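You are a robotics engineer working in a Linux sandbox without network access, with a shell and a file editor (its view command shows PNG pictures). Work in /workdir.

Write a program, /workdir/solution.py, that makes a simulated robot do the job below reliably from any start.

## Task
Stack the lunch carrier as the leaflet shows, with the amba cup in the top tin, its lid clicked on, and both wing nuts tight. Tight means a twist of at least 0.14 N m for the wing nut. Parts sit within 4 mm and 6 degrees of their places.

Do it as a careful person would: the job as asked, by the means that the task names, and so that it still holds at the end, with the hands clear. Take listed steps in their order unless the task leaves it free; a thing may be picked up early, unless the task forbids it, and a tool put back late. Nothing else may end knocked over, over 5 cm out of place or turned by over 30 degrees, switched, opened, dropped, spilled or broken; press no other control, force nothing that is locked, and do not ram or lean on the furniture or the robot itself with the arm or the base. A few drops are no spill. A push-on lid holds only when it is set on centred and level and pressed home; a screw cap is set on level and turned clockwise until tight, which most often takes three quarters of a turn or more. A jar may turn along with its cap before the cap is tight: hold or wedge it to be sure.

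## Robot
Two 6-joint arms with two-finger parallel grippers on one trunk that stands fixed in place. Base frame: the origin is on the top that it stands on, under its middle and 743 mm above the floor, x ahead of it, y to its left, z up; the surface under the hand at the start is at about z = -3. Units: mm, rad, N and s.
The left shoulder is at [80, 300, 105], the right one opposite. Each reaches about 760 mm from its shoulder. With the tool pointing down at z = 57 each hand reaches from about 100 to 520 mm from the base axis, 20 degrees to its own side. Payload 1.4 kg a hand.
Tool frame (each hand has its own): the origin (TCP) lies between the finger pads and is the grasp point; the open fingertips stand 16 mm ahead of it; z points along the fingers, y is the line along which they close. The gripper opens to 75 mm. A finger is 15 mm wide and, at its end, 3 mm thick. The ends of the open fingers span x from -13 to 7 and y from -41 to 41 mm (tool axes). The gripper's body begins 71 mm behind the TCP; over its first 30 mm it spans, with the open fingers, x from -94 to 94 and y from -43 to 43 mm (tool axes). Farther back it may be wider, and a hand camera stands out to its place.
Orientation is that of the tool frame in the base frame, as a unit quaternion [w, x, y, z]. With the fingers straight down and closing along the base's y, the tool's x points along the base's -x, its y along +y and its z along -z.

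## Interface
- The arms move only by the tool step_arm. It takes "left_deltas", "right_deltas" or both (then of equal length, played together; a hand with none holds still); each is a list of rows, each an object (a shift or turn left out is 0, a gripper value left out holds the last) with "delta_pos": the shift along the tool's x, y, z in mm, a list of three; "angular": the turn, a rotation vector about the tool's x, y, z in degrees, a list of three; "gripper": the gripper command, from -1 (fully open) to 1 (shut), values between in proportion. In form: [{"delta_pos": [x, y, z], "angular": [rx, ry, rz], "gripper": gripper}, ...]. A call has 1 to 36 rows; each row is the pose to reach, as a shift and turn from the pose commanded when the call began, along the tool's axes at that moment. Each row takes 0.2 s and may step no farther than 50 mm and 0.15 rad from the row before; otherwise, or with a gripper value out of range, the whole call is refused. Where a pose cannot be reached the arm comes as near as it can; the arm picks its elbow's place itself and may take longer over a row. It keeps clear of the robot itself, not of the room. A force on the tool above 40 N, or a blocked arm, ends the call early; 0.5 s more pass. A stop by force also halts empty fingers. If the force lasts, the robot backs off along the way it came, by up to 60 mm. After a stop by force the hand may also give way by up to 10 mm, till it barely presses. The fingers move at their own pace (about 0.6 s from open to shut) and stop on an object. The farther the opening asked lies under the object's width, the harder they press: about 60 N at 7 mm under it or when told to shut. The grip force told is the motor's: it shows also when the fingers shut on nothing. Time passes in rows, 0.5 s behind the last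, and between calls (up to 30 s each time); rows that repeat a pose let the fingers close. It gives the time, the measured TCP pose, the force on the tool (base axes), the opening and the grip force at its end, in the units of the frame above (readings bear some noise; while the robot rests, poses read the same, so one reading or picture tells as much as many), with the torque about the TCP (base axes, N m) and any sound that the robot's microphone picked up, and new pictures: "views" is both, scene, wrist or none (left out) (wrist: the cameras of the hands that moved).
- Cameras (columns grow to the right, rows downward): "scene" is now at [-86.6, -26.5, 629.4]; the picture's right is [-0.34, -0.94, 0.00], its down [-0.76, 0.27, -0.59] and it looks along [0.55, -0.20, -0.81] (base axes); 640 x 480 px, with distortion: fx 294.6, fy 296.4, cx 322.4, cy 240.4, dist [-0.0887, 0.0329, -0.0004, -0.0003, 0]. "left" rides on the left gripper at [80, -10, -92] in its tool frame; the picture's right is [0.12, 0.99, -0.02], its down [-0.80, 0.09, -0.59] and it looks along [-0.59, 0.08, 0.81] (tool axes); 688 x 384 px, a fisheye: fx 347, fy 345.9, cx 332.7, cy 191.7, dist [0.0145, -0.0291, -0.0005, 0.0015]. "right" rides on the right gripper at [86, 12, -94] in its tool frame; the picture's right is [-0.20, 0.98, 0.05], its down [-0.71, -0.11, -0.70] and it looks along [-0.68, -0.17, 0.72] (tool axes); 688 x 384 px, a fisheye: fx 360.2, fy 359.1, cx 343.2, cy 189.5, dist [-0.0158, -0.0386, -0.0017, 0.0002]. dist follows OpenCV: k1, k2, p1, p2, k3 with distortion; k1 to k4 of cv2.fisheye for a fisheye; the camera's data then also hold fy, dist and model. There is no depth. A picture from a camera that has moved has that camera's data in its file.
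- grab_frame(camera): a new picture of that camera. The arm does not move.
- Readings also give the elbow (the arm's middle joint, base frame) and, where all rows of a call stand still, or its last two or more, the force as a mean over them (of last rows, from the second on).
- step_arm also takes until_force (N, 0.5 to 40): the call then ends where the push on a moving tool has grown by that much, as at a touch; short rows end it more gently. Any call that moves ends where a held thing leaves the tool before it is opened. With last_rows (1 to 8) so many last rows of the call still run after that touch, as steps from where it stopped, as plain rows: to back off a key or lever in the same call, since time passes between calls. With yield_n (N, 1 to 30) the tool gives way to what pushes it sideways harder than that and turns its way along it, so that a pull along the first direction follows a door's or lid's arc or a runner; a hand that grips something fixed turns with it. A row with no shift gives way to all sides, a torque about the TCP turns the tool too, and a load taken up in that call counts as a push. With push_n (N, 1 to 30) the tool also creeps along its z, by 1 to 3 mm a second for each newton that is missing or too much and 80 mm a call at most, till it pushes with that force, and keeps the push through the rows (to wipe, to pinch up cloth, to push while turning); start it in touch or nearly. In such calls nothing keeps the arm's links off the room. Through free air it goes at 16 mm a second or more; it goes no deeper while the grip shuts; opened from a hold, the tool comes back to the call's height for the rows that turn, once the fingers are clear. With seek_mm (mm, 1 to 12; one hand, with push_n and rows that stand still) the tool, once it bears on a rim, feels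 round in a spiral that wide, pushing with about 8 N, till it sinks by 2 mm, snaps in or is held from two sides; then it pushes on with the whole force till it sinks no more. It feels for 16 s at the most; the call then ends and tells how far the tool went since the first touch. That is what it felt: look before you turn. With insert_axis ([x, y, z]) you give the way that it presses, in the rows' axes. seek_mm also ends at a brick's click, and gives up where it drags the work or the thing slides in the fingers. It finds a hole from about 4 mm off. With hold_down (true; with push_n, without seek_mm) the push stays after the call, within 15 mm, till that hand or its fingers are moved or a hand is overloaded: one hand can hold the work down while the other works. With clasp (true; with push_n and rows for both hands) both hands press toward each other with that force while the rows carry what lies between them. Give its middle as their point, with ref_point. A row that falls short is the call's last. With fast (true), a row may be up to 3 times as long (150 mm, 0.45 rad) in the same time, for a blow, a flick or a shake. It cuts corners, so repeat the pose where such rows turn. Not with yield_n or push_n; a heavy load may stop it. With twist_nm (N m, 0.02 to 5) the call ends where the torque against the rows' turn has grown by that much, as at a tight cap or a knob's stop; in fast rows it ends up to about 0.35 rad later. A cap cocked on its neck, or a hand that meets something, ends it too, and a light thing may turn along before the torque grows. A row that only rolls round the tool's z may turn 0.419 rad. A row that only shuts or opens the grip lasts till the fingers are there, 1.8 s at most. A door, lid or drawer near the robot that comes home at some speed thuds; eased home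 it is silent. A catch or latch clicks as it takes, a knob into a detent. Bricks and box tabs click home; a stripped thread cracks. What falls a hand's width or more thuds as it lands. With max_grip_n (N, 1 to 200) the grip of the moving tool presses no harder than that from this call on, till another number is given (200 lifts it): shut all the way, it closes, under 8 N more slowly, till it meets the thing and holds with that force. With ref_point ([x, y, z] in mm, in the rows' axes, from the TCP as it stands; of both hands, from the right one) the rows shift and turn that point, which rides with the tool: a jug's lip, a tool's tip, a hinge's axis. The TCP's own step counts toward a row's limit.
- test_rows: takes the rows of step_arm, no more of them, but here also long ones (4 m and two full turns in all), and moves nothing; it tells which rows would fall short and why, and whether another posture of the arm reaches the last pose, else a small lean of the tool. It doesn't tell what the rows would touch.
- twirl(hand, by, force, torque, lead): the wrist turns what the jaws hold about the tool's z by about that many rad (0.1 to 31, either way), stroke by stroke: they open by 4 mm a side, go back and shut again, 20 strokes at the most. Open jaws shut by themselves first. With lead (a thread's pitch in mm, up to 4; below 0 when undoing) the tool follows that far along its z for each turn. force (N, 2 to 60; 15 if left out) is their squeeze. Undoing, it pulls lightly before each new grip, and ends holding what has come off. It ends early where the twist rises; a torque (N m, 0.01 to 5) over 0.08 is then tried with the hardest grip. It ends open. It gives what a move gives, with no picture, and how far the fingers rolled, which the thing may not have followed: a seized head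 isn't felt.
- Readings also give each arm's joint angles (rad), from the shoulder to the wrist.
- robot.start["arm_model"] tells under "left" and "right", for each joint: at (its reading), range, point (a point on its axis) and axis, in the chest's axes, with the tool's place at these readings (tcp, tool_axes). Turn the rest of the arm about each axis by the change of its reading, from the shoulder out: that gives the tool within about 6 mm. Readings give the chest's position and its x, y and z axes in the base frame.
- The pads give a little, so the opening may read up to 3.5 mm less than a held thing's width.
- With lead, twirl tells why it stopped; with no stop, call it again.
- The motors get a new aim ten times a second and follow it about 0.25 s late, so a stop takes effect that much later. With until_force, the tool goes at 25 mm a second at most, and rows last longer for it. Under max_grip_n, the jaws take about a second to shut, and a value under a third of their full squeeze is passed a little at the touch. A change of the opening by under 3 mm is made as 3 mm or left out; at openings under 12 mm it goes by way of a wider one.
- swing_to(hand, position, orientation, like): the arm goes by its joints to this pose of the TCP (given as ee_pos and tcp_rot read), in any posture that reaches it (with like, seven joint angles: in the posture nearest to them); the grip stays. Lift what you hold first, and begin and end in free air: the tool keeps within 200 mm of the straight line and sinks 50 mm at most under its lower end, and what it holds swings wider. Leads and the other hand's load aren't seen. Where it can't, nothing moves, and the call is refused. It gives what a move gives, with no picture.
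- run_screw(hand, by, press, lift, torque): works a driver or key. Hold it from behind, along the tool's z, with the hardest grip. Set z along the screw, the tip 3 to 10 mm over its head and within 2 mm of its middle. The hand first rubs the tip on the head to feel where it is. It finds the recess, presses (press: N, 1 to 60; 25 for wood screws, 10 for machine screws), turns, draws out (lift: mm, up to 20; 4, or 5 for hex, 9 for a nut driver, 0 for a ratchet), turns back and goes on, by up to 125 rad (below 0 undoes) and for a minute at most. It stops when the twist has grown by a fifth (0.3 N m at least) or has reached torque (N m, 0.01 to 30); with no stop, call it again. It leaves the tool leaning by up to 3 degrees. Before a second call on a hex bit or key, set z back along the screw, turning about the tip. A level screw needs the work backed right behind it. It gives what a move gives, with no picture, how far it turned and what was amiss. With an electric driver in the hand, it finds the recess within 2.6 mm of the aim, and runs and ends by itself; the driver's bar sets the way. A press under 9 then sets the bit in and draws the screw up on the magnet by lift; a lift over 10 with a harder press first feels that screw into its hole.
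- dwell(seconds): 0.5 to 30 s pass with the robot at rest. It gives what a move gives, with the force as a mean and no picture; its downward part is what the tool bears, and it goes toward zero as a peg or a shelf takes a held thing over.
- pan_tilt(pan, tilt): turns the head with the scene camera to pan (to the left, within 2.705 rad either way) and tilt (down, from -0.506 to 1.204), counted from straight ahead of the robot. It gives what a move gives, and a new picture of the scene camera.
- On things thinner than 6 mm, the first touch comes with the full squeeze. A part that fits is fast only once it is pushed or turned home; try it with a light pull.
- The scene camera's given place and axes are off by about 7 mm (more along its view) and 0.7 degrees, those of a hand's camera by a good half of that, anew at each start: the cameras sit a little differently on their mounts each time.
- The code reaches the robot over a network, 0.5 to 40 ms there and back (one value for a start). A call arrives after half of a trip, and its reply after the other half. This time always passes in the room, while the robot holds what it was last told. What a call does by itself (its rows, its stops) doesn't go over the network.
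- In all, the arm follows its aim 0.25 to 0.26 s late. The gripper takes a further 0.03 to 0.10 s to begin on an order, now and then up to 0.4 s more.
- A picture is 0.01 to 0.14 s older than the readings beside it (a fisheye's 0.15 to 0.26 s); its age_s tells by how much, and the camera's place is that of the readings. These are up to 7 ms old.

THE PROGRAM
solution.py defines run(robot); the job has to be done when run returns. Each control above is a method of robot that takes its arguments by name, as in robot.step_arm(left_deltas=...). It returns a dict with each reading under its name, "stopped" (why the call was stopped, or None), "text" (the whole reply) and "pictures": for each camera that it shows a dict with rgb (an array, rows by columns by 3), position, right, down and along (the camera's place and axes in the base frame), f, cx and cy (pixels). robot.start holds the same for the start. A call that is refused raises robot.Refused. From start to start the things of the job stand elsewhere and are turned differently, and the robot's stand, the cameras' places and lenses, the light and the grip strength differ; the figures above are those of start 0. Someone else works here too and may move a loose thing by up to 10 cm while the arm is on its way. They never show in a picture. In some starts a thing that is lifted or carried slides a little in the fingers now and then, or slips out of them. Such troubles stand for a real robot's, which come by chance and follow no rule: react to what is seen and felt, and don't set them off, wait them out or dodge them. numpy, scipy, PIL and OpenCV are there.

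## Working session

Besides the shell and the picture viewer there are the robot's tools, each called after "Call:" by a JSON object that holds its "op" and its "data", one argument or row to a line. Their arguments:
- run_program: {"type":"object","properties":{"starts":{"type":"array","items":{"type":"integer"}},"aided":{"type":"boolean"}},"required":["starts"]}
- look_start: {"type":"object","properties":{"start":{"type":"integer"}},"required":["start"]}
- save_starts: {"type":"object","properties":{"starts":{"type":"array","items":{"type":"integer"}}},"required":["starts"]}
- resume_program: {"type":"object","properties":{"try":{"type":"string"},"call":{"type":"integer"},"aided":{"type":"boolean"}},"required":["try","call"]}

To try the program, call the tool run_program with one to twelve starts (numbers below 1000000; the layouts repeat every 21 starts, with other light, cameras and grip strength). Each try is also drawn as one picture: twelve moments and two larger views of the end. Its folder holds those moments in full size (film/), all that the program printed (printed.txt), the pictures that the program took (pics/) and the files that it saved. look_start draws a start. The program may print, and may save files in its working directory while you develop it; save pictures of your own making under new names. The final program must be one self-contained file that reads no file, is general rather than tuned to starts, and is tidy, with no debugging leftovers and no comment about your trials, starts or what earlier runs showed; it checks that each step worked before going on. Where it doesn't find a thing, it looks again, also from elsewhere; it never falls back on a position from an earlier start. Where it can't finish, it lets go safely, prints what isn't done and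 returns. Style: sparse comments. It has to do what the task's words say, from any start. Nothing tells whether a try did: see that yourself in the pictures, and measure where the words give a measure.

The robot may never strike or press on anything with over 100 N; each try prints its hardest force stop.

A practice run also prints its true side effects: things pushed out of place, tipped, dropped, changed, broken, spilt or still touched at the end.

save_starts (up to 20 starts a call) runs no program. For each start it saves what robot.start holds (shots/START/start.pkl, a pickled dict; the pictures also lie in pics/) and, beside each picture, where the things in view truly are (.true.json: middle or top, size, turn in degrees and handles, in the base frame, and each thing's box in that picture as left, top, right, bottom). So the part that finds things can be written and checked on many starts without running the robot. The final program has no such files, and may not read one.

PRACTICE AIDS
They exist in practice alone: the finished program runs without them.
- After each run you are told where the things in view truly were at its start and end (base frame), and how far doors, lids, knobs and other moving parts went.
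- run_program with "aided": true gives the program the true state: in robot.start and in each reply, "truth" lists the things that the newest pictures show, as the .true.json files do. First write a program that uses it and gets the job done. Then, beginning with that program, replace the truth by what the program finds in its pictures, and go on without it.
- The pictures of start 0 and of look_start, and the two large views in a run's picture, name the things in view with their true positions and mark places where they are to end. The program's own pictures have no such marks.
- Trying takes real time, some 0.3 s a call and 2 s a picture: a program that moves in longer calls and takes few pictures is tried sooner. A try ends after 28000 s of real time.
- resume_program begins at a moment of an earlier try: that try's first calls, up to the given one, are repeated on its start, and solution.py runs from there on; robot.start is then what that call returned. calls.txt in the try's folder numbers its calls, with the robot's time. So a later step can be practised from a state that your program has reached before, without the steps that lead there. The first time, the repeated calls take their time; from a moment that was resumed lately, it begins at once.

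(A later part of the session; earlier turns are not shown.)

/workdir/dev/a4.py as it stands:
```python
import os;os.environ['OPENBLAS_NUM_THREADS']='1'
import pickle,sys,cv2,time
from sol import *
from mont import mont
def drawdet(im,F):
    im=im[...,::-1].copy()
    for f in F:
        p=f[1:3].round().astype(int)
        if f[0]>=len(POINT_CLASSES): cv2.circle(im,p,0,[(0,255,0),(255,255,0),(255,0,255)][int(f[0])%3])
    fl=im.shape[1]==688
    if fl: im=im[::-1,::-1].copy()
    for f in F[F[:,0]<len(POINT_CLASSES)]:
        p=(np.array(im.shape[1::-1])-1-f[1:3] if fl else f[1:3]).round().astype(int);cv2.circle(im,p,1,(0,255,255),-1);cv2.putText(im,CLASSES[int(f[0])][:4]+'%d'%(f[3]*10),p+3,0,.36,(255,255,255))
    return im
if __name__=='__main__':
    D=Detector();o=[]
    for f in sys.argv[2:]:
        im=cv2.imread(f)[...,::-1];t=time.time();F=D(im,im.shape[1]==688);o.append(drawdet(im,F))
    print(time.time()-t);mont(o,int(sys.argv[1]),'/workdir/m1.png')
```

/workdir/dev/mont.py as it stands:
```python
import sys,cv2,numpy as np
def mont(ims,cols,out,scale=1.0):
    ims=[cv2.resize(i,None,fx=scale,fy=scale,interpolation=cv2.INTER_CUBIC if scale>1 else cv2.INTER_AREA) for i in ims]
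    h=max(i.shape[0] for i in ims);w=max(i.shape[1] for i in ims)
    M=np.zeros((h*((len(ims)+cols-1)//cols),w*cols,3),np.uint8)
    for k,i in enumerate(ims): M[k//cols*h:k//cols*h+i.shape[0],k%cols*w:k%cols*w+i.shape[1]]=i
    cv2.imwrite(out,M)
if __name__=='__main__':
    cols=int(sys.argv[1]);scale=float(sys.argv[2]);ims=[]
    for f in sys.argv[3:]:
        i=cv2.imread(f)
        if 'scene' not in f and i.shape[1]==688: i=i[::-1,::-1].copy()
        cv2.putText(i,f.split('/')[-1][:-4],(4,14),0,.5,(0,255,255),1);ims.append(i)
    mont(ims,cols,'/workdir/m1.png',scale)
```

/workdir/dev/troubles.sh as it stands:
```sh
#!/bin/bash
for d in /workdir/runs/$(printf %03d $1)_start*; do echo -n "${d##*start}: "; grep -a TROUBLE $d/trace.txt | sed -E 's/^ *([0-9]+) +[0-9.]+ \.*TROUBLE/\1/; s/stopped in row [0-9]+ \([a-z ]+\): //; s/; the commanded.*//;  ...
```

Call:
{"op": "run_program", "data": {
  "starts": [296,297,298,300,302,304,308,309,311,312,313,314],
  "aided": true
}}

```text
start 296: the program ran to its end; ended at 869 s after 671 calls; force stops 0; side effects: none; picture: runs/042_start296/film.png
truly, at the start (base frame, mm): carrier frame middle [363.0, 53.0, 94.0], turned 138.0 degrees; red stew tin middle [666.0, 464.0, 13.0], turned -147.0 degrees; green dolma tin middle [371.0, 286.0, 13.0], turned 178.0 degrees; blue rice tin middle [353.0, -160.0, 13.0], turned -134.0 degrees; cream salad tin middle [543.0, 234.0, 13.0], turned -139.0 degrees; amba cup middle [263.0, 115.0, 4.0], turned -59.0 degrees; steel carrier lid middle [233.0, -93.0, 6.0], turned -77.0 degrees; carrier handle middle [411.0, 455.0, 16.0], turned -135.0 degrees; yellow cup lid middle [192.0, 51.0, -4.0], turned 117.0 degrees; wing nut middle [48.0, -71.0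, -2.0], turned 77.0 degrees; wing nut middle [196.0, -190.0, -2.0], turned -59.0 degrees; peg block middle [281.0, -349.0, 2.0], turned -127.0 degrees; lunch carrier leaflet middle [579.0, -110.0, 127.0], turned -121.0 degrees
truly, at the end (base frame, mm): carrier frame middle [360.0, 32.0, 94.0], turned 97.0 degrees; red stew tin middle [360.0, 32.0, 19.0], turned 98.0 degrees; green dolma tin middle [361.0, 33.0, 58.0], turned 97.0 degrees; blue rice tin middle [361.0, 32.0, 96.0], turned -83.0 degrees; cream salad tin middle [360.0, 32.0, 135.0], turned 97.0 degrees; steel carrier lid middle [361.0, 30.0, 165.0], turned -178.0 degrees; carrier handle middle [361.0, 32.0, 202.0], turned -82.0 degrees; wing nut middle [368.0, -30.0, 199.0], turned 93.0 degrees; wing nut middle [352.0, 95.0, 199.0], turned 17.0 degrees; peg block middle [281.0, -349.0, 2.0], turned -127.0 degrees
fr31 fr67 re139 gr201 bl265 cr329 cu374 ca438 li482 ha532 nu610 se668 fr671 calls 671 cpu 158 real 1479

start 297: the program ran to its end; ended at 1799 s after 1019 calls; force stops 0; side effects: none; picture: runs/042_start297/film.png
truly, at the start (base frame, mm): carrier frame middle [440.0, -236.0, 98.0], turned -106.0 degrees; red stew tin middle [460.0, -409.0, 13.0], turned 99.0 degrees; green dolma tin middle [384.0, -39.0, 13.0], turned -110.0 degrees; blue rice tin middle [472.0, 162.0, 13.0], turned 23.0 degrees; cream salad tin middle [138.0, 70.0, 13.0], turned -75.0 degrees; amba cup middle [347.0, -517.0, 4.0], turned 157.0 degrees; steel carrier lid middle [250.0, -122.0, 6.0], turned -96.0 degrees; carrier handle middle [244.0, -325.0, 16.0], turned 107.0 degrees; yellow cup lid middle [655.0, -697.0, -4.0], turned 33.0 degrees; wing nut middle [622.0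, -646.0, -3.0], turned 176.0 degrees; wing nut middle [625.0, -437.0, -3.0], turned 27.0 degrees; peg block middle [504.0, -576.0, 12.0], turned -53.0 degrees
truly, at the end (base frame, mm): carrier frame middle [314.0, 76.0, 98.0], turned -87.0 degrees; red stew tin middle [314.0, 76.0, 19.0], turned -86.0 degrees; green dolma tin middle [314.0, 76.0, 60.0], turned -86.0 degrees; blue rice tin middle [315.0, 76.0, 101.0], turned 94.0 degrees; cream salad tin middle [314.0, 75.0, 141.0], turned -86.0 degrees; steel carrier lid middle [315.0, 75.0, 172.0], turned -50.0 degrees; carrier handle middle [315.0, 75.0, 212.0], turned 93.0 degrees; wing nut middle [550.0, -705.0, -3.0], turned 178.0 degrees; wing nut middle [-73.0, 66.0, -3.0], turned 26.0 degrees; peg block middle [504.0, -576.0, 12.0], turned -53.0 degrees
fr30 fr66 re132 gr209 bl268 cr321 cu365 ca495 li567! ha646   File "/workdir/dev/sol.py", line 1607, in stage
  File "/workdir/dev/h.py", line 56, in g
  File "/workdir/dev/sol.py", line 1584, in drag
sol.Lost: the nut is out of reach
calls 1019 cpu 460 real 2450

start 298: the program ran to its end; ended at 847 s after 684 calls; force stops 0; side effects: none; picture: runs/042_start298/film.png
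truly, at the start (base frame, mm): carrier frame middle [243.0, 218.0, 98.0], turned -26.0 degrees; red stew tin middle [672.0, 532.0, 14.0], turned -119.0 degrees; green dolma tin middle [520.0, 343.0, 14.0], turned 128.0 degrees; blue rice tin middle [170.0, -13.0, 14.0], turned -148.0 degrees; cream salad tin middle [413.0, -9.0, 14.0], turned -107.0 degrees; amba cup middle [87.0, -165.0, 5.0], turned -62.0 degrees; steel carrier lid middle [401.0, 709.0, 6.0], turned 1.0 degrees; carrier handle middle [337.0, 514.0, 16.0], turned 99.0 degrees; yellow cup lid middle [284.0, -120.0, -4.0], turned -102.0 degrees; wing nut middle [334.0, -278.0, -2.0], turned 161.0 degrees; wing nut middle [255.0, -240.0, -2.0], turned 175.0 degrees; peg block middle [449.0, -218.0, 13.0], turned -151.0 degrees; lunch carrier leaflet middle [668.0, 152.0, 131.0], turned -108.0 degrees
truly, at the end (base frame, mm): carrier frame middle [314.0, 85.0, 98.0], turned -87.0 degrees; red stew tin middle [314.0, 84.0, 20.0], turned -87.0 degrees; green dolma tin middle [314.0, 84.0, 60.0], turned 94.0 degrees; blue rice tin middle [314.0, 85.0, 100.0], turned -87.0 degrees; cream salad tin middle [314.0, 84.0, 141.0], turned -87.0 degrees; steel carrier lid middle [314.0, 83.0, 171.0], turned -113.0 degrees; carrier handle middle [313.0, 84.0, 210.0], turned 94.0 degrees; wing nut middle [310.0, 150.0, 207.0], turned 30.0 degrees; wing nut middle [318.0, 19.0, 207.0], turned 124.0 degrees; myrtle sprig middle [134.0, -801.0, 101.0], turned -104.0 degrees; peg block middle [449.0, -218.0, 13.0], turned -151.0 degrees; red candle middle [-12.0, -767.0, 47.0], turned -104.0 degrees; myrtle sprig middle [113.0, -884.0, 101.0], turned -104.0 degrees
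fr30 fr66 re161 gr226 bl293 cr355 cu395 ca453 li495 ha544 nu595 se681 fr684 calls 684 cpu 150 real 1442

start 300: the program ran to its end; ended at 1026 s after 800 calls; force stops 0; side effects: none; picture: runs/042_start300/film.png
truly, at the start (base frame, mm): carrier frame middle [284.0, 301.0, 94.0], turned 162.0 degrees; red stew tin middle [419.0, 96.0, 12.0], turned -89.0 degrees; green dolma tin middle [183.0, 516.0, 12.0], turned -126.0 degrees; blue rice tin middle [421.0, 759.0, 12.0], turned -166.0 degrees; cream salad tin middle [408.0, 503.0, 12.0], turned -103.0 degrees; amba cup middle [101.0, -155.0, 3.0], turned 60.0 degrees; steel carrier lid middle [169.0, 713.0, 5.0], turned 174.0 degrees; carrier handle middle [145.0, 65.0, 14.0], turned 166.0 degrees; yellow cup lid middle [289.0, -226.0, -5.0], turned -63.0 degrees; wing nut middle [356.0, -45.0, -3.0], turned -118.0 degrees; wing nut middle [422.0, -182.0, -3.0], turned 79.0 degrees; lunch carrier leaflet middle [630.0, 357.0, 120.0], turned -88.0 degrees; peg block middle [474.0, -73.0, 11.0], turned -63.0 degrees
truly, at the end (base frame, mm): carrier frame middle [306.0, 25.0, 94.0], turned 95.0 degrees; red stew tin middle [307.0, 25.0, 18.0], turned -85.0 degrees; green dolma tin middle [306.0, 25.0, 57.0], turned 94.0 degrees; blue rice tin middle [306.0, 25.0, 97.0], turned 94.0 degrees; cream salad tin middle [307.0, 25.0, 136.0], turned -85.0 degrees; steel carrier lid middle [307.0, 24.0, 166.0], turned -72.0 degrees; carrier handle middle [305.0, 25.0, 204.0], turned -85.0 degrees; wing nut middle [300.0, 88.0, 202.0], turned 27.0 degrees; wing nut middle [312.0, -39.0, 202.0], turned 169.0 degrees; myrtle sprig middle [321.0, -746.0, 98.0], turned -91.0 degrees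; red candle middle [171.0, -742.0, 48.0], turned -91.0 degrees; myrtle sprig middle [319.0, -830.0, 98.0], turned -91.0 degrees; red candle middle [170.0, -799.0, 48.0], turned -91.0 degrees; candle block middle [319.0, -830.0, 16.0], turned -91.0 degrees; lunch carrier leaflet middle [630.0, 357.0, 120.0], turned -88.0 degrees; candle block middle [169.0, -828.0, 6.0], turned -91.0 degrees
fr30 fr70 re140 gr215 bl284 cr342 cu420! ca529 li585! ha633 nu687 se797 fr800 calls 800 cpu 186 real 1681

start 302: the program ran to its end; ended at 925 s after 757 calls; force stops 0; side effects: none; picture: runs/042_start302/film.png
truly, at the start (base frame, mm): carrier frame middle [299.0, 106.0, 104.0], turned 175.0 degrees; red stew tin middle [536.0, 420.0, 17.0], turned -177.0 degrees; green dolma tin middle [321.0, 482.0, 17.0], turned 10.0 degrees; blue rice tin middle [211.0, -155.0, 17.0], turned -29.0 degrees; cream salad tin middle [413.0, 240.0, 17.0], turned -78.0 degrees; amba cup middle [95.0, 139.0, 8.0], turned -54.0 degrees; steel carrier lid middle [240.0, 290.0, 9.0], turned -140.0 degrees; carrier handle middle [207.0, -457.0, 20.0], turned -118.0 degrees; yellow cup lid middle [584.0, -271.0, -1.0], turned -20.0 degrees; wing nut middle [594.0, -274.0, 10.0], turned -80.0 degrees; wing nut middle [324.0, -255.0, 1.0], turned -158.0 degrees; peg block middle [355.0, -363.0, 16.0], turned -109.0 degrees; lunch carrier leaflet middle [610.0, 55.0, 134.0], turned -93.0 degrees
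truly, at the end (base frame, mm): carrier frame middle [321.0, 24.0, 104.0], turned 95.0 degrees; red stew tin middle [322.0, 25.0, 23.0], turned 95.0 degrees; green dolma tin middle [322.0, 24.0, 65.0], turned -85.0 degrees; blue rice tin middle [322.0, 24.0, 106.0], turned -86.0 degrees; cream salad tin middle [321.0, 25.0, 148.0], turned -85.0 degrees; steel carrier lid middle [323.0, 25.0, 179.0], turned -133.0 degrees; carrier handle middle [321.0, 24.0, 219.0], turned -86.0 degrees; wing nut middle [326.0, -43.0, 216.0], turned 104.0 degrees; wing nut middle [316.0, 91.0, 216.0], turned 95.0 degrees; peg block middle [355.0, -363.0, 16.0], turned -109.0 degrees
fr30 fr65 re152 gr239! bl319 cr382 cu426 ca521 li564 ha639 nu694 se754 fr757 calls 757 cpu 157 real 1563

start 304: the program ran to its end; ended at 934 s after 736 calls; force stops 0; side effects: none; picture: runs/042_start304/film.png
truly, at the start (base frame, mm): carrier frame middle [248.0, 143.0, 104.0], turned 61.0 degrees; red stew tin middle [203.0, 373.0, 21.0], turned -82.0 degrees; green dolma tin middle [379.0, 405.0, 21.0], turned -101.0 degrees; blue rice tin middle [396.0, -18.0, 21.0], turned 130.0 degrees; cream salad tin middle [123.0, -59.0, 21.0], turned -87.0 degrees; amba cup middle [295.0, -200.0, 12.0], turned 105.0 degrees; steel carrier lid middle [30.0, 512.0, 13.0], turned -2.0 degrees; carrier handle middle [311.0, 597.0, 23.0], turned -57.0 degrees; yellow cup lid middle [378.0, -329.0, 3.0], turned -159.0 degrees; wing nut middle [300.0, -261.0, 5.0], turned -38.0 degrees; wing nut middle [425.0, -118.0, 5.0], turned -176.0 degrees; peg block middle [429.0, -181.0, 9.0], turned -37.0 degrees; lunch carrier leaflet middle [572.0, 226.0, 142.0], turned -89.0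 degrees
truly, at the end (base frame, mm): carrier frame middle [272.0, 40.0, 104.0], turned 91.0 degrees; red stew tin middle [273.0, 41.0, 26.0], turned 91.0 degrees; green dolma tin middle [273.0, 41.0, 67.0], turned -89.0 degrees; blue rice tin middle [272.0, 40.0, 107.0], turned 92.0 degrees; cream salad tin middle [273.0, 40.0, 147.0], turned -89.0 degrees; steel carrier lid middle [273.0, 38.0, 177.0], turned 154.0 degrees; carrier handle middle [272.0, 40.0, 216.0], turned -88.0 degrees; wing nut middle [273.0, -25.0, 212.0], turned 115.0 degrees; wing nut middle [271.0, 105.0, 212.0], turned 102.0 degrees; myrtle sprig middle [345.0, -852.0, 107.0], turned -87.0 degrees; peg block middle [429.0, -181.0, 9.0], turned -37.0 degrees; red candle middle [196.0, -861.0, 54.0], turned -87.0 degrees; lunch carrier leaflet middle [572.0, 226.0, 142.0], turned -89.0 degrees
fr30 fr66 re159! gr225 bl287 cr366! cu409 ca476 li548! ha611! nu668 se733 fr736 calls 736 cpu 157 real 1531

start 308: the program ran to its end; ended at 977 s after 763 calls; force stops 0; side effects: none; picture: runs/042_start308/film.png
truly, at the start (base frame, mm): carrier frame middle [257.0, 142.0, 103.0], turned 9.0 degrees; red stew tin middle [197.0, -30.0, 20.0], turned -162.0 degrees; green dolma tin middle [238.0, 342.0, 20.0], turned 136.0 degrees; blue rice tin middle [461.0, 62.0, 20.0], turned 152.0 degrees; cream salad tin middle [633.0, 530.0, 20.0], turned 62.0 degrees; amba cup middle [449.0, -54.0, 11.0], turned -116.0 degrees; steel carrier lid middle [511.0, 259.0, 13.0], turned -88.0 degrees; carrier handle middle [392.0, 617.0, 23.0], turned 13.0 degrees; yellow cup lid middle [269.0, -151.0, 3.0], turned -19.0 degrees; wing nut middle [284.0, -315.0, 5.0],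 turned -125.0 degrees; wing nut middle [273.0, -172.0, 14.0], turned -78.0 degrees; peg block middle [348.0, -266.0, 9.0], turned -45.0 degrees; lunch carrier leaflet middle [680.0, 66.0, 135.0], turned -98.0 degrees
truly, at the end (base frame, mm): carrier frame middle [317.0, 60.0, 103.0], turned 90.0 degrees; red stew tin middle [318.0, 60.0, 26.0], turned -90.0 degrees; green dolma tin middle [318.0, 61.0, 66.0], turned 90.0 degrees; blue rice tin middle [318.0, 61.0, 106.0], turned 90.0 degrees; cream salad tin middle [317.0, 60.0, 145.0], turned -90.0 degrees; steel carrier lid middle [316.0, 60.0, 176.0], turned -134.0 degrees; carrier handle middle [316.0, 60.0, 214.0], turned -90.0 degrees; wing nut middle [317.0, -4.0, 210.0], turned -165.0 degrees; wing nut middle [317.0, 125.0, 210.0], turned -82.0 degrees; peg block middle [348.0, -266.0, 9.0], turned -45.0 degrees; myrtle sprig middle [185.0, -878.0, 103.0], turned -101.0 degrees; red candle middle [39.0, -842.0, 58.0], turned -101.0 degrees
fr30 fr66 re143 gr229 bl288 cr346 cu396 ca501! li543 ha591 nu648 se760!! fr763 calls 763 cpu 181 real 1646

start 309: the program ran to its end; ended at 877 s after 701 calls; force stops 0; side effects: none; picture: runs/042_start309/film.png
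truly, at the start (base frame, mm): carrier frame middle [449.0, -158.0, 101.0], turned 10.0 degrees; red stew tin middle [213.0, -80.0, 15.0], turned -25.0 degrees; green dolma tin middle [258.0, 201.0, 15.0], turned 78.0 degrees; blue rice tin middle [227.0, -492.0, 15.0], turned -120.0 degrees; cream salad tin middle [458.0, 62.0, 15.0], turned 97.0 degrees; amba cup middle [240.0, -244.0, 5.0], turned -151.0 degrees; steel carrier lid middle [468.0, 263.0, 7.0], turned 148.0 degrees; carrier handle middle [484.0, -387.0, 17.0], turned -93.0 degrees; yellow cup lid middle [379.0, -561.0, -3.0], turned -28.0 degrees; wing nut middle [521.0, -246.0, -2.0], turned -11.0 degrees; wing nut middle [483.0, -608.0, -2.0], turned -131.0 degrees; peg block middle [566.0, -525.0, 14.0], turned -91.0 degrees; lunch carrier leaflet middle [647.0, -53.0, 126.0], turned -86.0 degrees
truly, at the end (base frame, mm): carrier frame middle [340.0, -1.0, 101.0], turned 87.0 degrees; red stew tin middle [340.0, -1.0, 21.0], turned -92.0 degrees; green dolma tin middle [340.0, -1.0, 62.0], turned 88.0 degrees; blue rice tin middle [341.0, -1.0, 104.0], turned -93.0 degrees; cream salad tin middle [340.0, -1.0, 145.0], turned 88.0 degrees; steel carrier lid middle [339.0, -1.0, 177.0], turned 128.0 degrees; carrier handle middle [339.0, -1.0, 217.0], turned -93.0 degrees; wing nut middle [343.0, 66.0, 215.0], turned 90.0 degrees; wing nut middle [337.0, -69.0, 215.0], turned 109.0 degrees; peg block middle [566.0, -525.0, 14.0], turned -91.0 degrees
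fr30 fr66 re136 gr203 bl262 cr321 cu361 ca428 li465 ha516 nu616 se698 fr701 calls 701 cpu 150 real 1480

start 311: the program ran to its end; ended at 1016 s after 774 calls; force stops 0; side effects: none; picture: runs/042_start311/film.png
truly, at the start (base frame, mm): carrier frame middle [412.0, -134.0, 103.0], turned -5.0 degrees; red stew tin middle [392.0, 98.0, 19.0], turned -28.0 degrees; green dolma tin middle [195.0, -8.0, 19.0], turned -98.0 degrees; blue rice tin middle [455.0, 280.0, 19.0], turned 76.0 degrees; cream salad tin middle [455.0, -333.0, 19.0], turned -126.0 degrees; amba cup middle [307.0, -595.0, 10.0], turned -158.0 degrees; steel carrier lid middle [271.0, 203.0, 12.0], turned -107.0 degrees; carrier handle middle [238.0, -362.0, 22.0], turned 62.0 degrees; yellow cup lid middle [674.0, -505.0, 2.0], turned -111.0 degrees; wing nut middle [384.0, -618.0, 4.0], turned -74.0 degrees; wing nut middle [406.0, -549.0, 4.0], turned -129.0 degrees; peg block middle [472.0, -475.0, 8.0], turned -37.0 degrees; lunch carrier leaflet middle [663.0, -197.0, 121.0], turned -90.0 degrees
truly, at the end (base frame, mm): carrier frame middle [341.0, -35.0, 103.0], turned 91.0 degrees; red stew tin middle [341.0, -35.0, 25.0], turned -88.0 degrees; green dolma tin middle [341.0, -35.0, 65.0], turned -88.0 degrees; blue rice tin middle [341.0, -36.0, 105.0], turned 90.0 degrees; cream salad tin middle [341.0, -36.0, 145.0], turned -90.0 degrees; steel carrier lid middle [342.0, -37.0, 176.0], turned -150.0 degrees; carrier handle middle [341.0, -35.0, 214.0], turned 91.0 degrees; wing nut middle [342.0, -100.0, 211.0], turned 114.0 degrees; wing nut middle [340.0, 30.0, 211.0], turned -97.0 degrees; peg block middle [472.0, -475.0, 8.0], turned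 -37.0 degrees
fr30 fr66 re162 gr231 bl292 cr345 cu383 ca472 li514 ha591! nu653 se770!! fr774 calls 774 cpu 199 real 1667

start 312: the program ran to its end; ended at 3178 s after 1700 calls; force stops 0; side effects: none; picture: runs/042_start312/film.png
truly, at the start (base frame, mm): carrier frame middle [379.0, -228.0, 112.0], turned -107.0 degrees; red stew tin middle [441.0, 173.0, 23.0], turned -149.0 degrees; green dolma tin middle [415.0, -15.0, 23.0], turned -32.0 degrees; blue rice tin middle [131.0, 121.0, 23.0], turned 107.0 degrees; cream salad tin middle [192.0, -61.0, 23.0], turned 132.0 degrees; amba cup middle [154.0, -652.0, 13.0], turned -72.0 degrees; steel carrier lid middle [203.0, -498.0, 15.0], turned 169.0 degrees; carrier handle middle [414.0, -480.0, 26.0], turned 104.0 degrees; yellow cup lid middle [298.0, -619.0, 4.0], turned 39.0 degrees; wing nut middle [544.0, -589.0, 6.0], turned -69.0 degrees; wing nut middle [505.0, -666.0, 6.0], turned 79.0 degrees; peg block middle [425.0, -653.0, 22.0], turned -106.0 degrees
truly, at the end (base frame, mm): wing nut middle [505.0, -666.0, 6.0], turned 79.0 degrees; peg block middle [425.0, -653.0, 22.0], turned -106.0 degrees
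fr30 fr66 re140 gr207 bl274 cr331 cu377 ca446 li489 ha537 nu647!   File "/workdir/dev/sol.py", line 1103, in follow
  File "/workdir/dev/sol.py", line 1087, in send
  File "/workdir/dev/h.py", line 28, in f
SystemError: call limit
calls 1701 cpu 510 real 3363

start 313: the program ran to its end; ended at 967 s after 767 calls; force stops 0; side effects: none; picture: runs/042_start313/film.png
truly, at the start (base frame, mm): carrier frame middle [485.0, 141.0, 107.0], turned 145.0 degrees; red stew tin middle [372.0, 427.0, 22.0], turned -159.0 degrees; green dolma tin middle [209.0, 230.0, 22.0], turned -43.0 degrees; blue rice tin middle [617.0, 641.0, 22.0], turned 82.0 degrees; cream salad tin middle [145.0, -94.0, 22.0], turned -85.0 degrees; amba cup middle [578.0, -166.0, 13.0], turned 13.0 degrees; steel carrier lid middle [545.0, 391.0, 14.0], turned 78.0 degrees; carrier handle middle [455.0, -51.0, 25.0], turned 5.0 degrees; yellow cup lid middle [155.0, 93.0, 4.0], turned 42.0 degrees; wing nut middle [158.0, 81.0, 15.0], turned 60.0 degrees; wing nut middle [330.0, -279.0, 6.0], turned 89.0 degrees; peg block middle [479.0, -221.0, 10.0], turned -78.0 degrees
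truly, at the end (base frame, mm): carrier frame middle [315.0, 23.0, 107.0], turned 89.0 degrees; red stew tin middle [314.0, 23.0, 28.0], turned 89.0 degrees; green dolma tin middle [315.0, 22.0, 69.0], turned -91.0 degrees; blue rice tin middle [314.0, 22.0, 110.0], turned -91.0 degrees; cream salad tin middle [315.0, 22.0, 151.0], turned -91.0 degrees; steel carrier lid middle [315.0, 23.0, 182.0], turned 96.0 degrees; carrier handle middle [314.0, 22.0, 221.0], turned 89.0 degrees; wing nut middle [313.0, -44.0, 218.0], turned 79.0 degrees; wing nut middle [316.0, 89.0, 218.0], turned 103.0 degrees; myrtle sprig middle [241.0, -843.0, 102.0], turned -99.0 degrees; red candle middle [94.0, -814.0, 56.0], turned -99.0 degrees; peg block middle [479.0, -221.0, 10.0], turned -78.0 degrees; myrtle sprig middle [229.0, -921.0, 102.0], turned -99.0 degrees
fr32 fr67 re137 gr215 bl286 cr347 cu389 ca550!! li593 ha648 nu706 se764 fr767 calls 767 cpu 169 real 1590

start 314: the program ran to its end; ended at 903 s after 715 calls; force stops 0; side effects: none; picture: runs/042_start314/film.png
truly, at the start (base frame, mm): carrier frame middle [297.0, 29.0, 103.0], turned -166.0 degrees; red stew tin middle [174.0, -153.0, 21.0], turned -90.0 degrees; green dolma tin middle [263.0, 227.0, 21.0], turned -123.0 degrees; blue rice tin middle [455.0, -236.0, 21.0], turned -138.0 degrees; cream salad tin middle [497.0, 347.0, 21.0], turned 8.0 degrees; amba cup middle [176.0, -343.0, 12.0], turned 80.0 degrees; steel carrier lid middle [458.0, 149.0, 13.0], turned 57.0 degrees; carrier handle middle [223.0, 397.0, 23.0], turned 27.0 degrees; yellow cup lid middle [550.0, -351.0, 3.0], turned -74.0 degrees; wing nut middle [301.0, -312.0, 5.0], turned 34.0 degrees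; wing nut middle [405.0, -95.0, 5.0], turned 82.0 degrees; peg block middle [442.0, -371.0, 20.0], turned -103.0 degrees; lunch carrier leaflet middle [656.0, -24.0, 121.0], turned -89.0 degrees
truly, at the end (base frame, mm): carrier frame middle [312.0, 22.0, 103.0], turned -92.0 degrees; red stew tin middle [312.0, 21.0, 26.0], turned -93.0 degrees; green dolma tin middle [313.0, 21.0, 66.0], turned -93.0 degrees; blue rice tin middle [313.0, 21.0, 105.0], turned -92.0 degrees; cream salad tin middle [312.0, 22.0, 145.0], turned -93.0 degrees; steel carrier lid middle [314.0, 21.0, 175.0], turned 95.0 degrees; carrier handle middle [312.0, 22.0, 213.0], turned -92.0 degrees; wing nut middle [315.0, 86.0, 209.0], turned 99.0 degrees; wing nut middle [310.0, -42.0, 209.0], turned 120.0 degrees; peg block middle [442.0, -371.0, 20.0], turned -103.0 degrees
fr30 fr66 re137 gr200 bl259 cr326! cu400 ca467 li507 ha558 nu616 se712 fr715 calls 715 cpu 164 real 1520
```

```bash
cd /workdir/dev; ./troubles.sh 42 8 2>&1 | cut -c1-300; python3 picks.py 42 | grep MISS; echo; grep -n -E "^ *[0-9]+ +[0-9.]+ \.*(pick|drag|stage|shift|lower|leave|search|confirm|TROUBLE)" ../runs/042_start297/trace.txt | awk '$2>=360 && $2<=760' | cut -d: -f2- | cut -c1-130 | head -50
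```

```text
296: 
297: 515 held thing left tool;685 held thing left tool;769 nut fell;830 nut is out of reach;830 no free way for left arm;843 left arm fell short;847 nut is out of reach;859 nut is out of reach;
298: 
300: 345 arm would meet robot;346 arm would meet robot;347 arm would meet robot;348 arm would meet robot;349 arm would meet robot;366 right arm fell short;534 lid moved;
302: 170 held thing left tool;
304: 86 held thing left tool;308 held thing left tool;498 held thing left tool;553 handle is not to be seen;
308: 433 cap is out of reach;653 arm would meet robot;674 held thing left tool;701 fingers missed second nut;
309: 
311: 536 held thing left tool;679 held thing left tool;703 fingers missed second nut;
312: 555 fingers missed nut;651 second nut is out of reach;695 no place to look from;712 no place to look from;724 second nut is nowhere to be seen;767 no place to look from;768 no place to look from;805 second nut is nowhere to be seen;
313: 419 held thing left tool;447 no room to set second nut down;
314: 264 cream moved;329 arm would meet robot;330 arm would meet robot;331 arm would meet robot;
312@553 dip0.88 xz-0.5 w[ 1.7 -4.9 18.5] wz4.9 low3.8 tilt92/90 gap0 MISS
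308@699 dip0.89 xz+0.5 w[-3.5  0.8 19.4] wz3.8 low4.6 tilt109/118 gap0 MISS
311@701 dip0.98 xz-0.1 w[ 0.9 -0.8 11.1] wz9.7 low0.3 tilt95/0 gap0 MISS

 366  425.8 ..confirm cap
 369  438.6 ....stage cap {}
 369  438.6 .....drag cap
 385  472.2 ......confirm cap
 387  476.6 ....stage cap {}
 387  476.6 .....drag cap
 401  499.6 ......confirm cap
 403  503.2 ....stage cap {}
 403  503.2 .....shift cap A(80, 4, 4) A(80,)
 403  503.2 ......pick cap right T[ 5. -5. 16.]/-45
 416  532.3 ......lower cap right T[ 364. -401.   -9.]/-75
 422  544.8 ......leave cap right
 426  549.0 ....pick cap right T[-4.  2. 17.]/149
 496  627.3 ...pick lid left T[ 5.  3. 31.]/29
 515  650.2 ......TROUBLE stopped in row 6 (left hand): the held thing left the tool; the commanded pose is now the measured one
 523  669.9 ...pick lid left T[ 3. -5. 31.]/-60
 568  719.6 ...stage handle {}
 568  719.6 ....shift handle A(80, 4, 4) A(80,)
 568  719.6 .....pick handle right T[ 2. -1. 47.]/-94
 584  742.8 .....lower handle right T[ 287. -227.   -9.]/-156
 590  752.2 .....leave handle right
 594  756.5 ...pick handle left T[-1. -4. 46.]/-80
 647  817.3 ..confirm nut
 650  825.8 ...stage nut {}
 650  825.8 ....drag nut
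 662  849.2 .....confirm nut
 664  852.0 ...stage nut {}
 664  852.0 ....shift nut A(80, 4, 4) A(80,)
 664  852.0 .....pick nut right T[ 0. 11.  9.]/-90
 678  873.5 .....lower nut right T[ 321. -232.   -2.]/166
 685  885.4 .......TROUBLE stopped in row 5 (right hand): the held thing left the tool; the commanded pose is now the measured one
 693  902.0 ..confirm nut
 695  906.3 ...pick nut right T[ 0. 12. 15.]/89
```

```bash
cd /workdir/dev; awk '$1>=695 && $1<=770' ../runs/042_start297/trace.txt | grep -v -E "nudge|slide|travel|go_and_see|watch" | cut -c1-170 | tail -52; F=nut python3 view.py 042.297 5 mzc 728:769:2
```

```text
 731  959.6 ....entered nut right fn 2.5
 732  959.6 .....see right frame:1.0 cream:1.7 lid:2.0 handl:1.1 nut:0.6 | frame[-1.3  0.4  0.5  0.8] nut[ -1.1   2.   -0.5 -13.7]
 733  959.6 .....see left frame:1.2 blue:0.6 cream:0.7 lid:2.3 handl:0.6 nut:1.0 block:0.6 | frame[-1.5  0.6  0.4  0.9] nut[ -1.1   2.3  -0.7 -13.2]
 733  959.6 .... -> True
 733  959.6 ....entered nut right fn 2.5
 734  959.6 .....see right frame:1.2 cream:1.8 lid:2.0 handl:1.1 nut:0.6 | frame[-1.7  0.4  0.4  0.9] nut[ -1.4   2.2  -0.8 -14.2]
 735  959.6 .....see left frame:1.3 blue:0.6 cream:0.7 lid:2.3 handl:0.7 nut:1.1 block:0.5 | frame[-1.6  0.6  0.4  1. ] nut[ -1.3   2.2  -1.3 -14. ]
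 735  959.6 .... -> True
 735  959.6 ....study nut right fn
 737  965.4 .....see left lid:0.9 handl:1.3 nut:1.3 | frame[-0.8 -0.4  0.3  1.6] nut[  2.3   3.5   1.2 -15.7]
 739  974.8 .....see left frame:3.3 red:0.8 green:0.6 blue:0.8 cream:0.5 lid:1.8 handl:1.4 nut:0.6 | frame[-1.   0.8  0.5  2.5] nut[  5.4  -0.5  -1.  -15.3]
 741  984.5 .....see left lid:0.9 handl:1.5 nut:0.9 | frame[-1.5 -0.1  0.3  2. ] nut[  1.8   1.5   1.1 -16.4]
 742  984.5 .....see right frame:1.1 cream:1.7 lid:2.0 handl:1.1 nut:0.7 | frame[-1.8  0.4  0.3  1.6] nut[  1.1   2.1   1.2 -16.3]
 742  984.5 ....entered nut right fn 2.5
 743  984.5 .....see right frame:1.1 cream:1.8 lid:2.0 handl:1.2 nut:0.7 | frame[-1.7  0.4  0.3  1.6] nut[  0.8   2.2   1.2 -16.2]
 744  984.5 .....see left frame:0.2 lid:1.1 handl:1.3 nut:1.1 | frame[-1.8  0.2  0.3  1.5] nut[  0.6   2.3   0.8 -16.5]
 744  984.5 .... -> False
 744  984.5 ... -> False
 745  986.5 ...engage nut right fn 1
 745  986.5 ....align nut right fn
 746  986.5 .....see right frame:1.2 cream:1.4 lid:2.0 handl:0.7 nut:1.4 | frame[-1.9  0.1  0.3  1.2] nut[ -0.7   2.    0.1 -13.8]
 747  986.5 .....see left frame:0.9 lid:1.0 handl:1.7 nut:0.8 | frame[-1.9 -0.   0.3  1.1] nut[ -0.8   2.2   0.5 -13.6]
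 749  988.1 .....see right frame:1.0 cream:1.5 lid:2.0 handl:0.5 nut:1.5 | frame[-1.9 -0.   0.3  1. ] nut[ -0.6   3.2   1.4 -14.5]
 750  988.1 .....see left frame:0.9 lid:1.1 handl:1.6 nut:1.0 | frame[-1.9 -0.   0.3  1. ] nut[ -0.5   2.2   2.6 -14.5]
 752  989.6 .....see right frame:1.0 cream:1.5 lid:2.0 handl:0.8 nut:1.4 | frame[-1.9 -0.1  0.3  0.9] nut[ -1.    2.9   1.3 -15.8]
 753  989.6 .....see left lid:1.1 handl:1.6 nut:1.1 | frame[-1.9 -0.1  0.3  0.9] nut[ -1.    2.9   1.3 -15.7]
 755  991.0 .....see right frame:0.8 cream:1.2 lid:2.0 handl:0.9 nut:1.5 | frame[-1.9 -0.2  0.3  0.8] nut[ -1.7   2.5   1.1 -16.3]
 756  991.0 .....see left frame:0.2 lid:1.1 handl:1.4 nut:1.0 | frame[-1.8 -0.2  0.3  0.8] nut[ -1.6   2.6   1.3 -16.1]
 757  993.1 ....entered nut right fn 2.5
 758  993.1 .....see right frame:0.9 cream:1.3 lid:2.0 handl:1.1 nut:1.4 | frame[-2.   0.2  0.3  0.8] nut[ -1.3   2.1   1.  -15.5]
 759  993.1 .....see left frame:0.2 lid:1.1 handl:1.6 nut:1.2 | frame[-1.9 -0.1  0.3  0.6] nut[ -1.2   1.9   0.9 -15.4]
 759  993.1 .... -> False
 759  993.1 ....feel_round nut right T[315.  11. 197.]/133 4.3
 760 1001.0 ....entered nut right fn 2.5
 761 1001.0 .....see right frame:1.1 cream:1.4 lid:1.8 handl:1.3 nut:1.5 | frame[-0.2 -0.9  0.3  0.8] nut[  0.4   0.5   0.7 -15.2]
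 762 1001.0 .....see left frame:0.2 lid:1.0 handl:1.7 nut:1.3 | frame[-1.2 -0.4  0.3  1. ] nut[ -0.8   1.3   0.6 -15.1]
 762 1001.0 .... -> False
 762 1001.0 ....entered nut right fn 2.5
 763 1001.0 .....see right frame:1.2 cream:1.4 lid:1.6 handl:1.2 nut:1.5 | frame[-1.2 -0.6  0.3  1. ] nut[ -0.7   1.1   0.6 -15. ]
 764 1001.0 .....see left lid:1.0 handl:1.8 nut:1.4 | frame[-1.4 -0.5  0.3  1.1] nut[ -1.    1.3   0.6 -15.1]
 764 1001.0 .... -> True
 764 1001.0 ... -> True
 764 1001.0 ...release nut right frame
 765 1002.9 ....jaws right 42.9
 766 1004.0 .....! step_arm  heard: thud
 766 1004.0 .... -> 42.5
 766 1004.0 ...withdraw right [0. 0. 1.]
 768 1005.8 ...see right handl:0.6 | frame[-0.8 -0.3  0.3  1. ] nut[316.8 -48.8 214.4  51.9]
 769 1005.8 ...see left frame:0.7 lid:1.0 handl:1.3 | frame[-1.6 -0.2  0.4  1.6] nut[316.4 -48.7 214.5  52.4]
 769 1005.8 ...TROUBLE the nut fell
 769 1005.8 .recover
 769 1005.8 ..let_go
```

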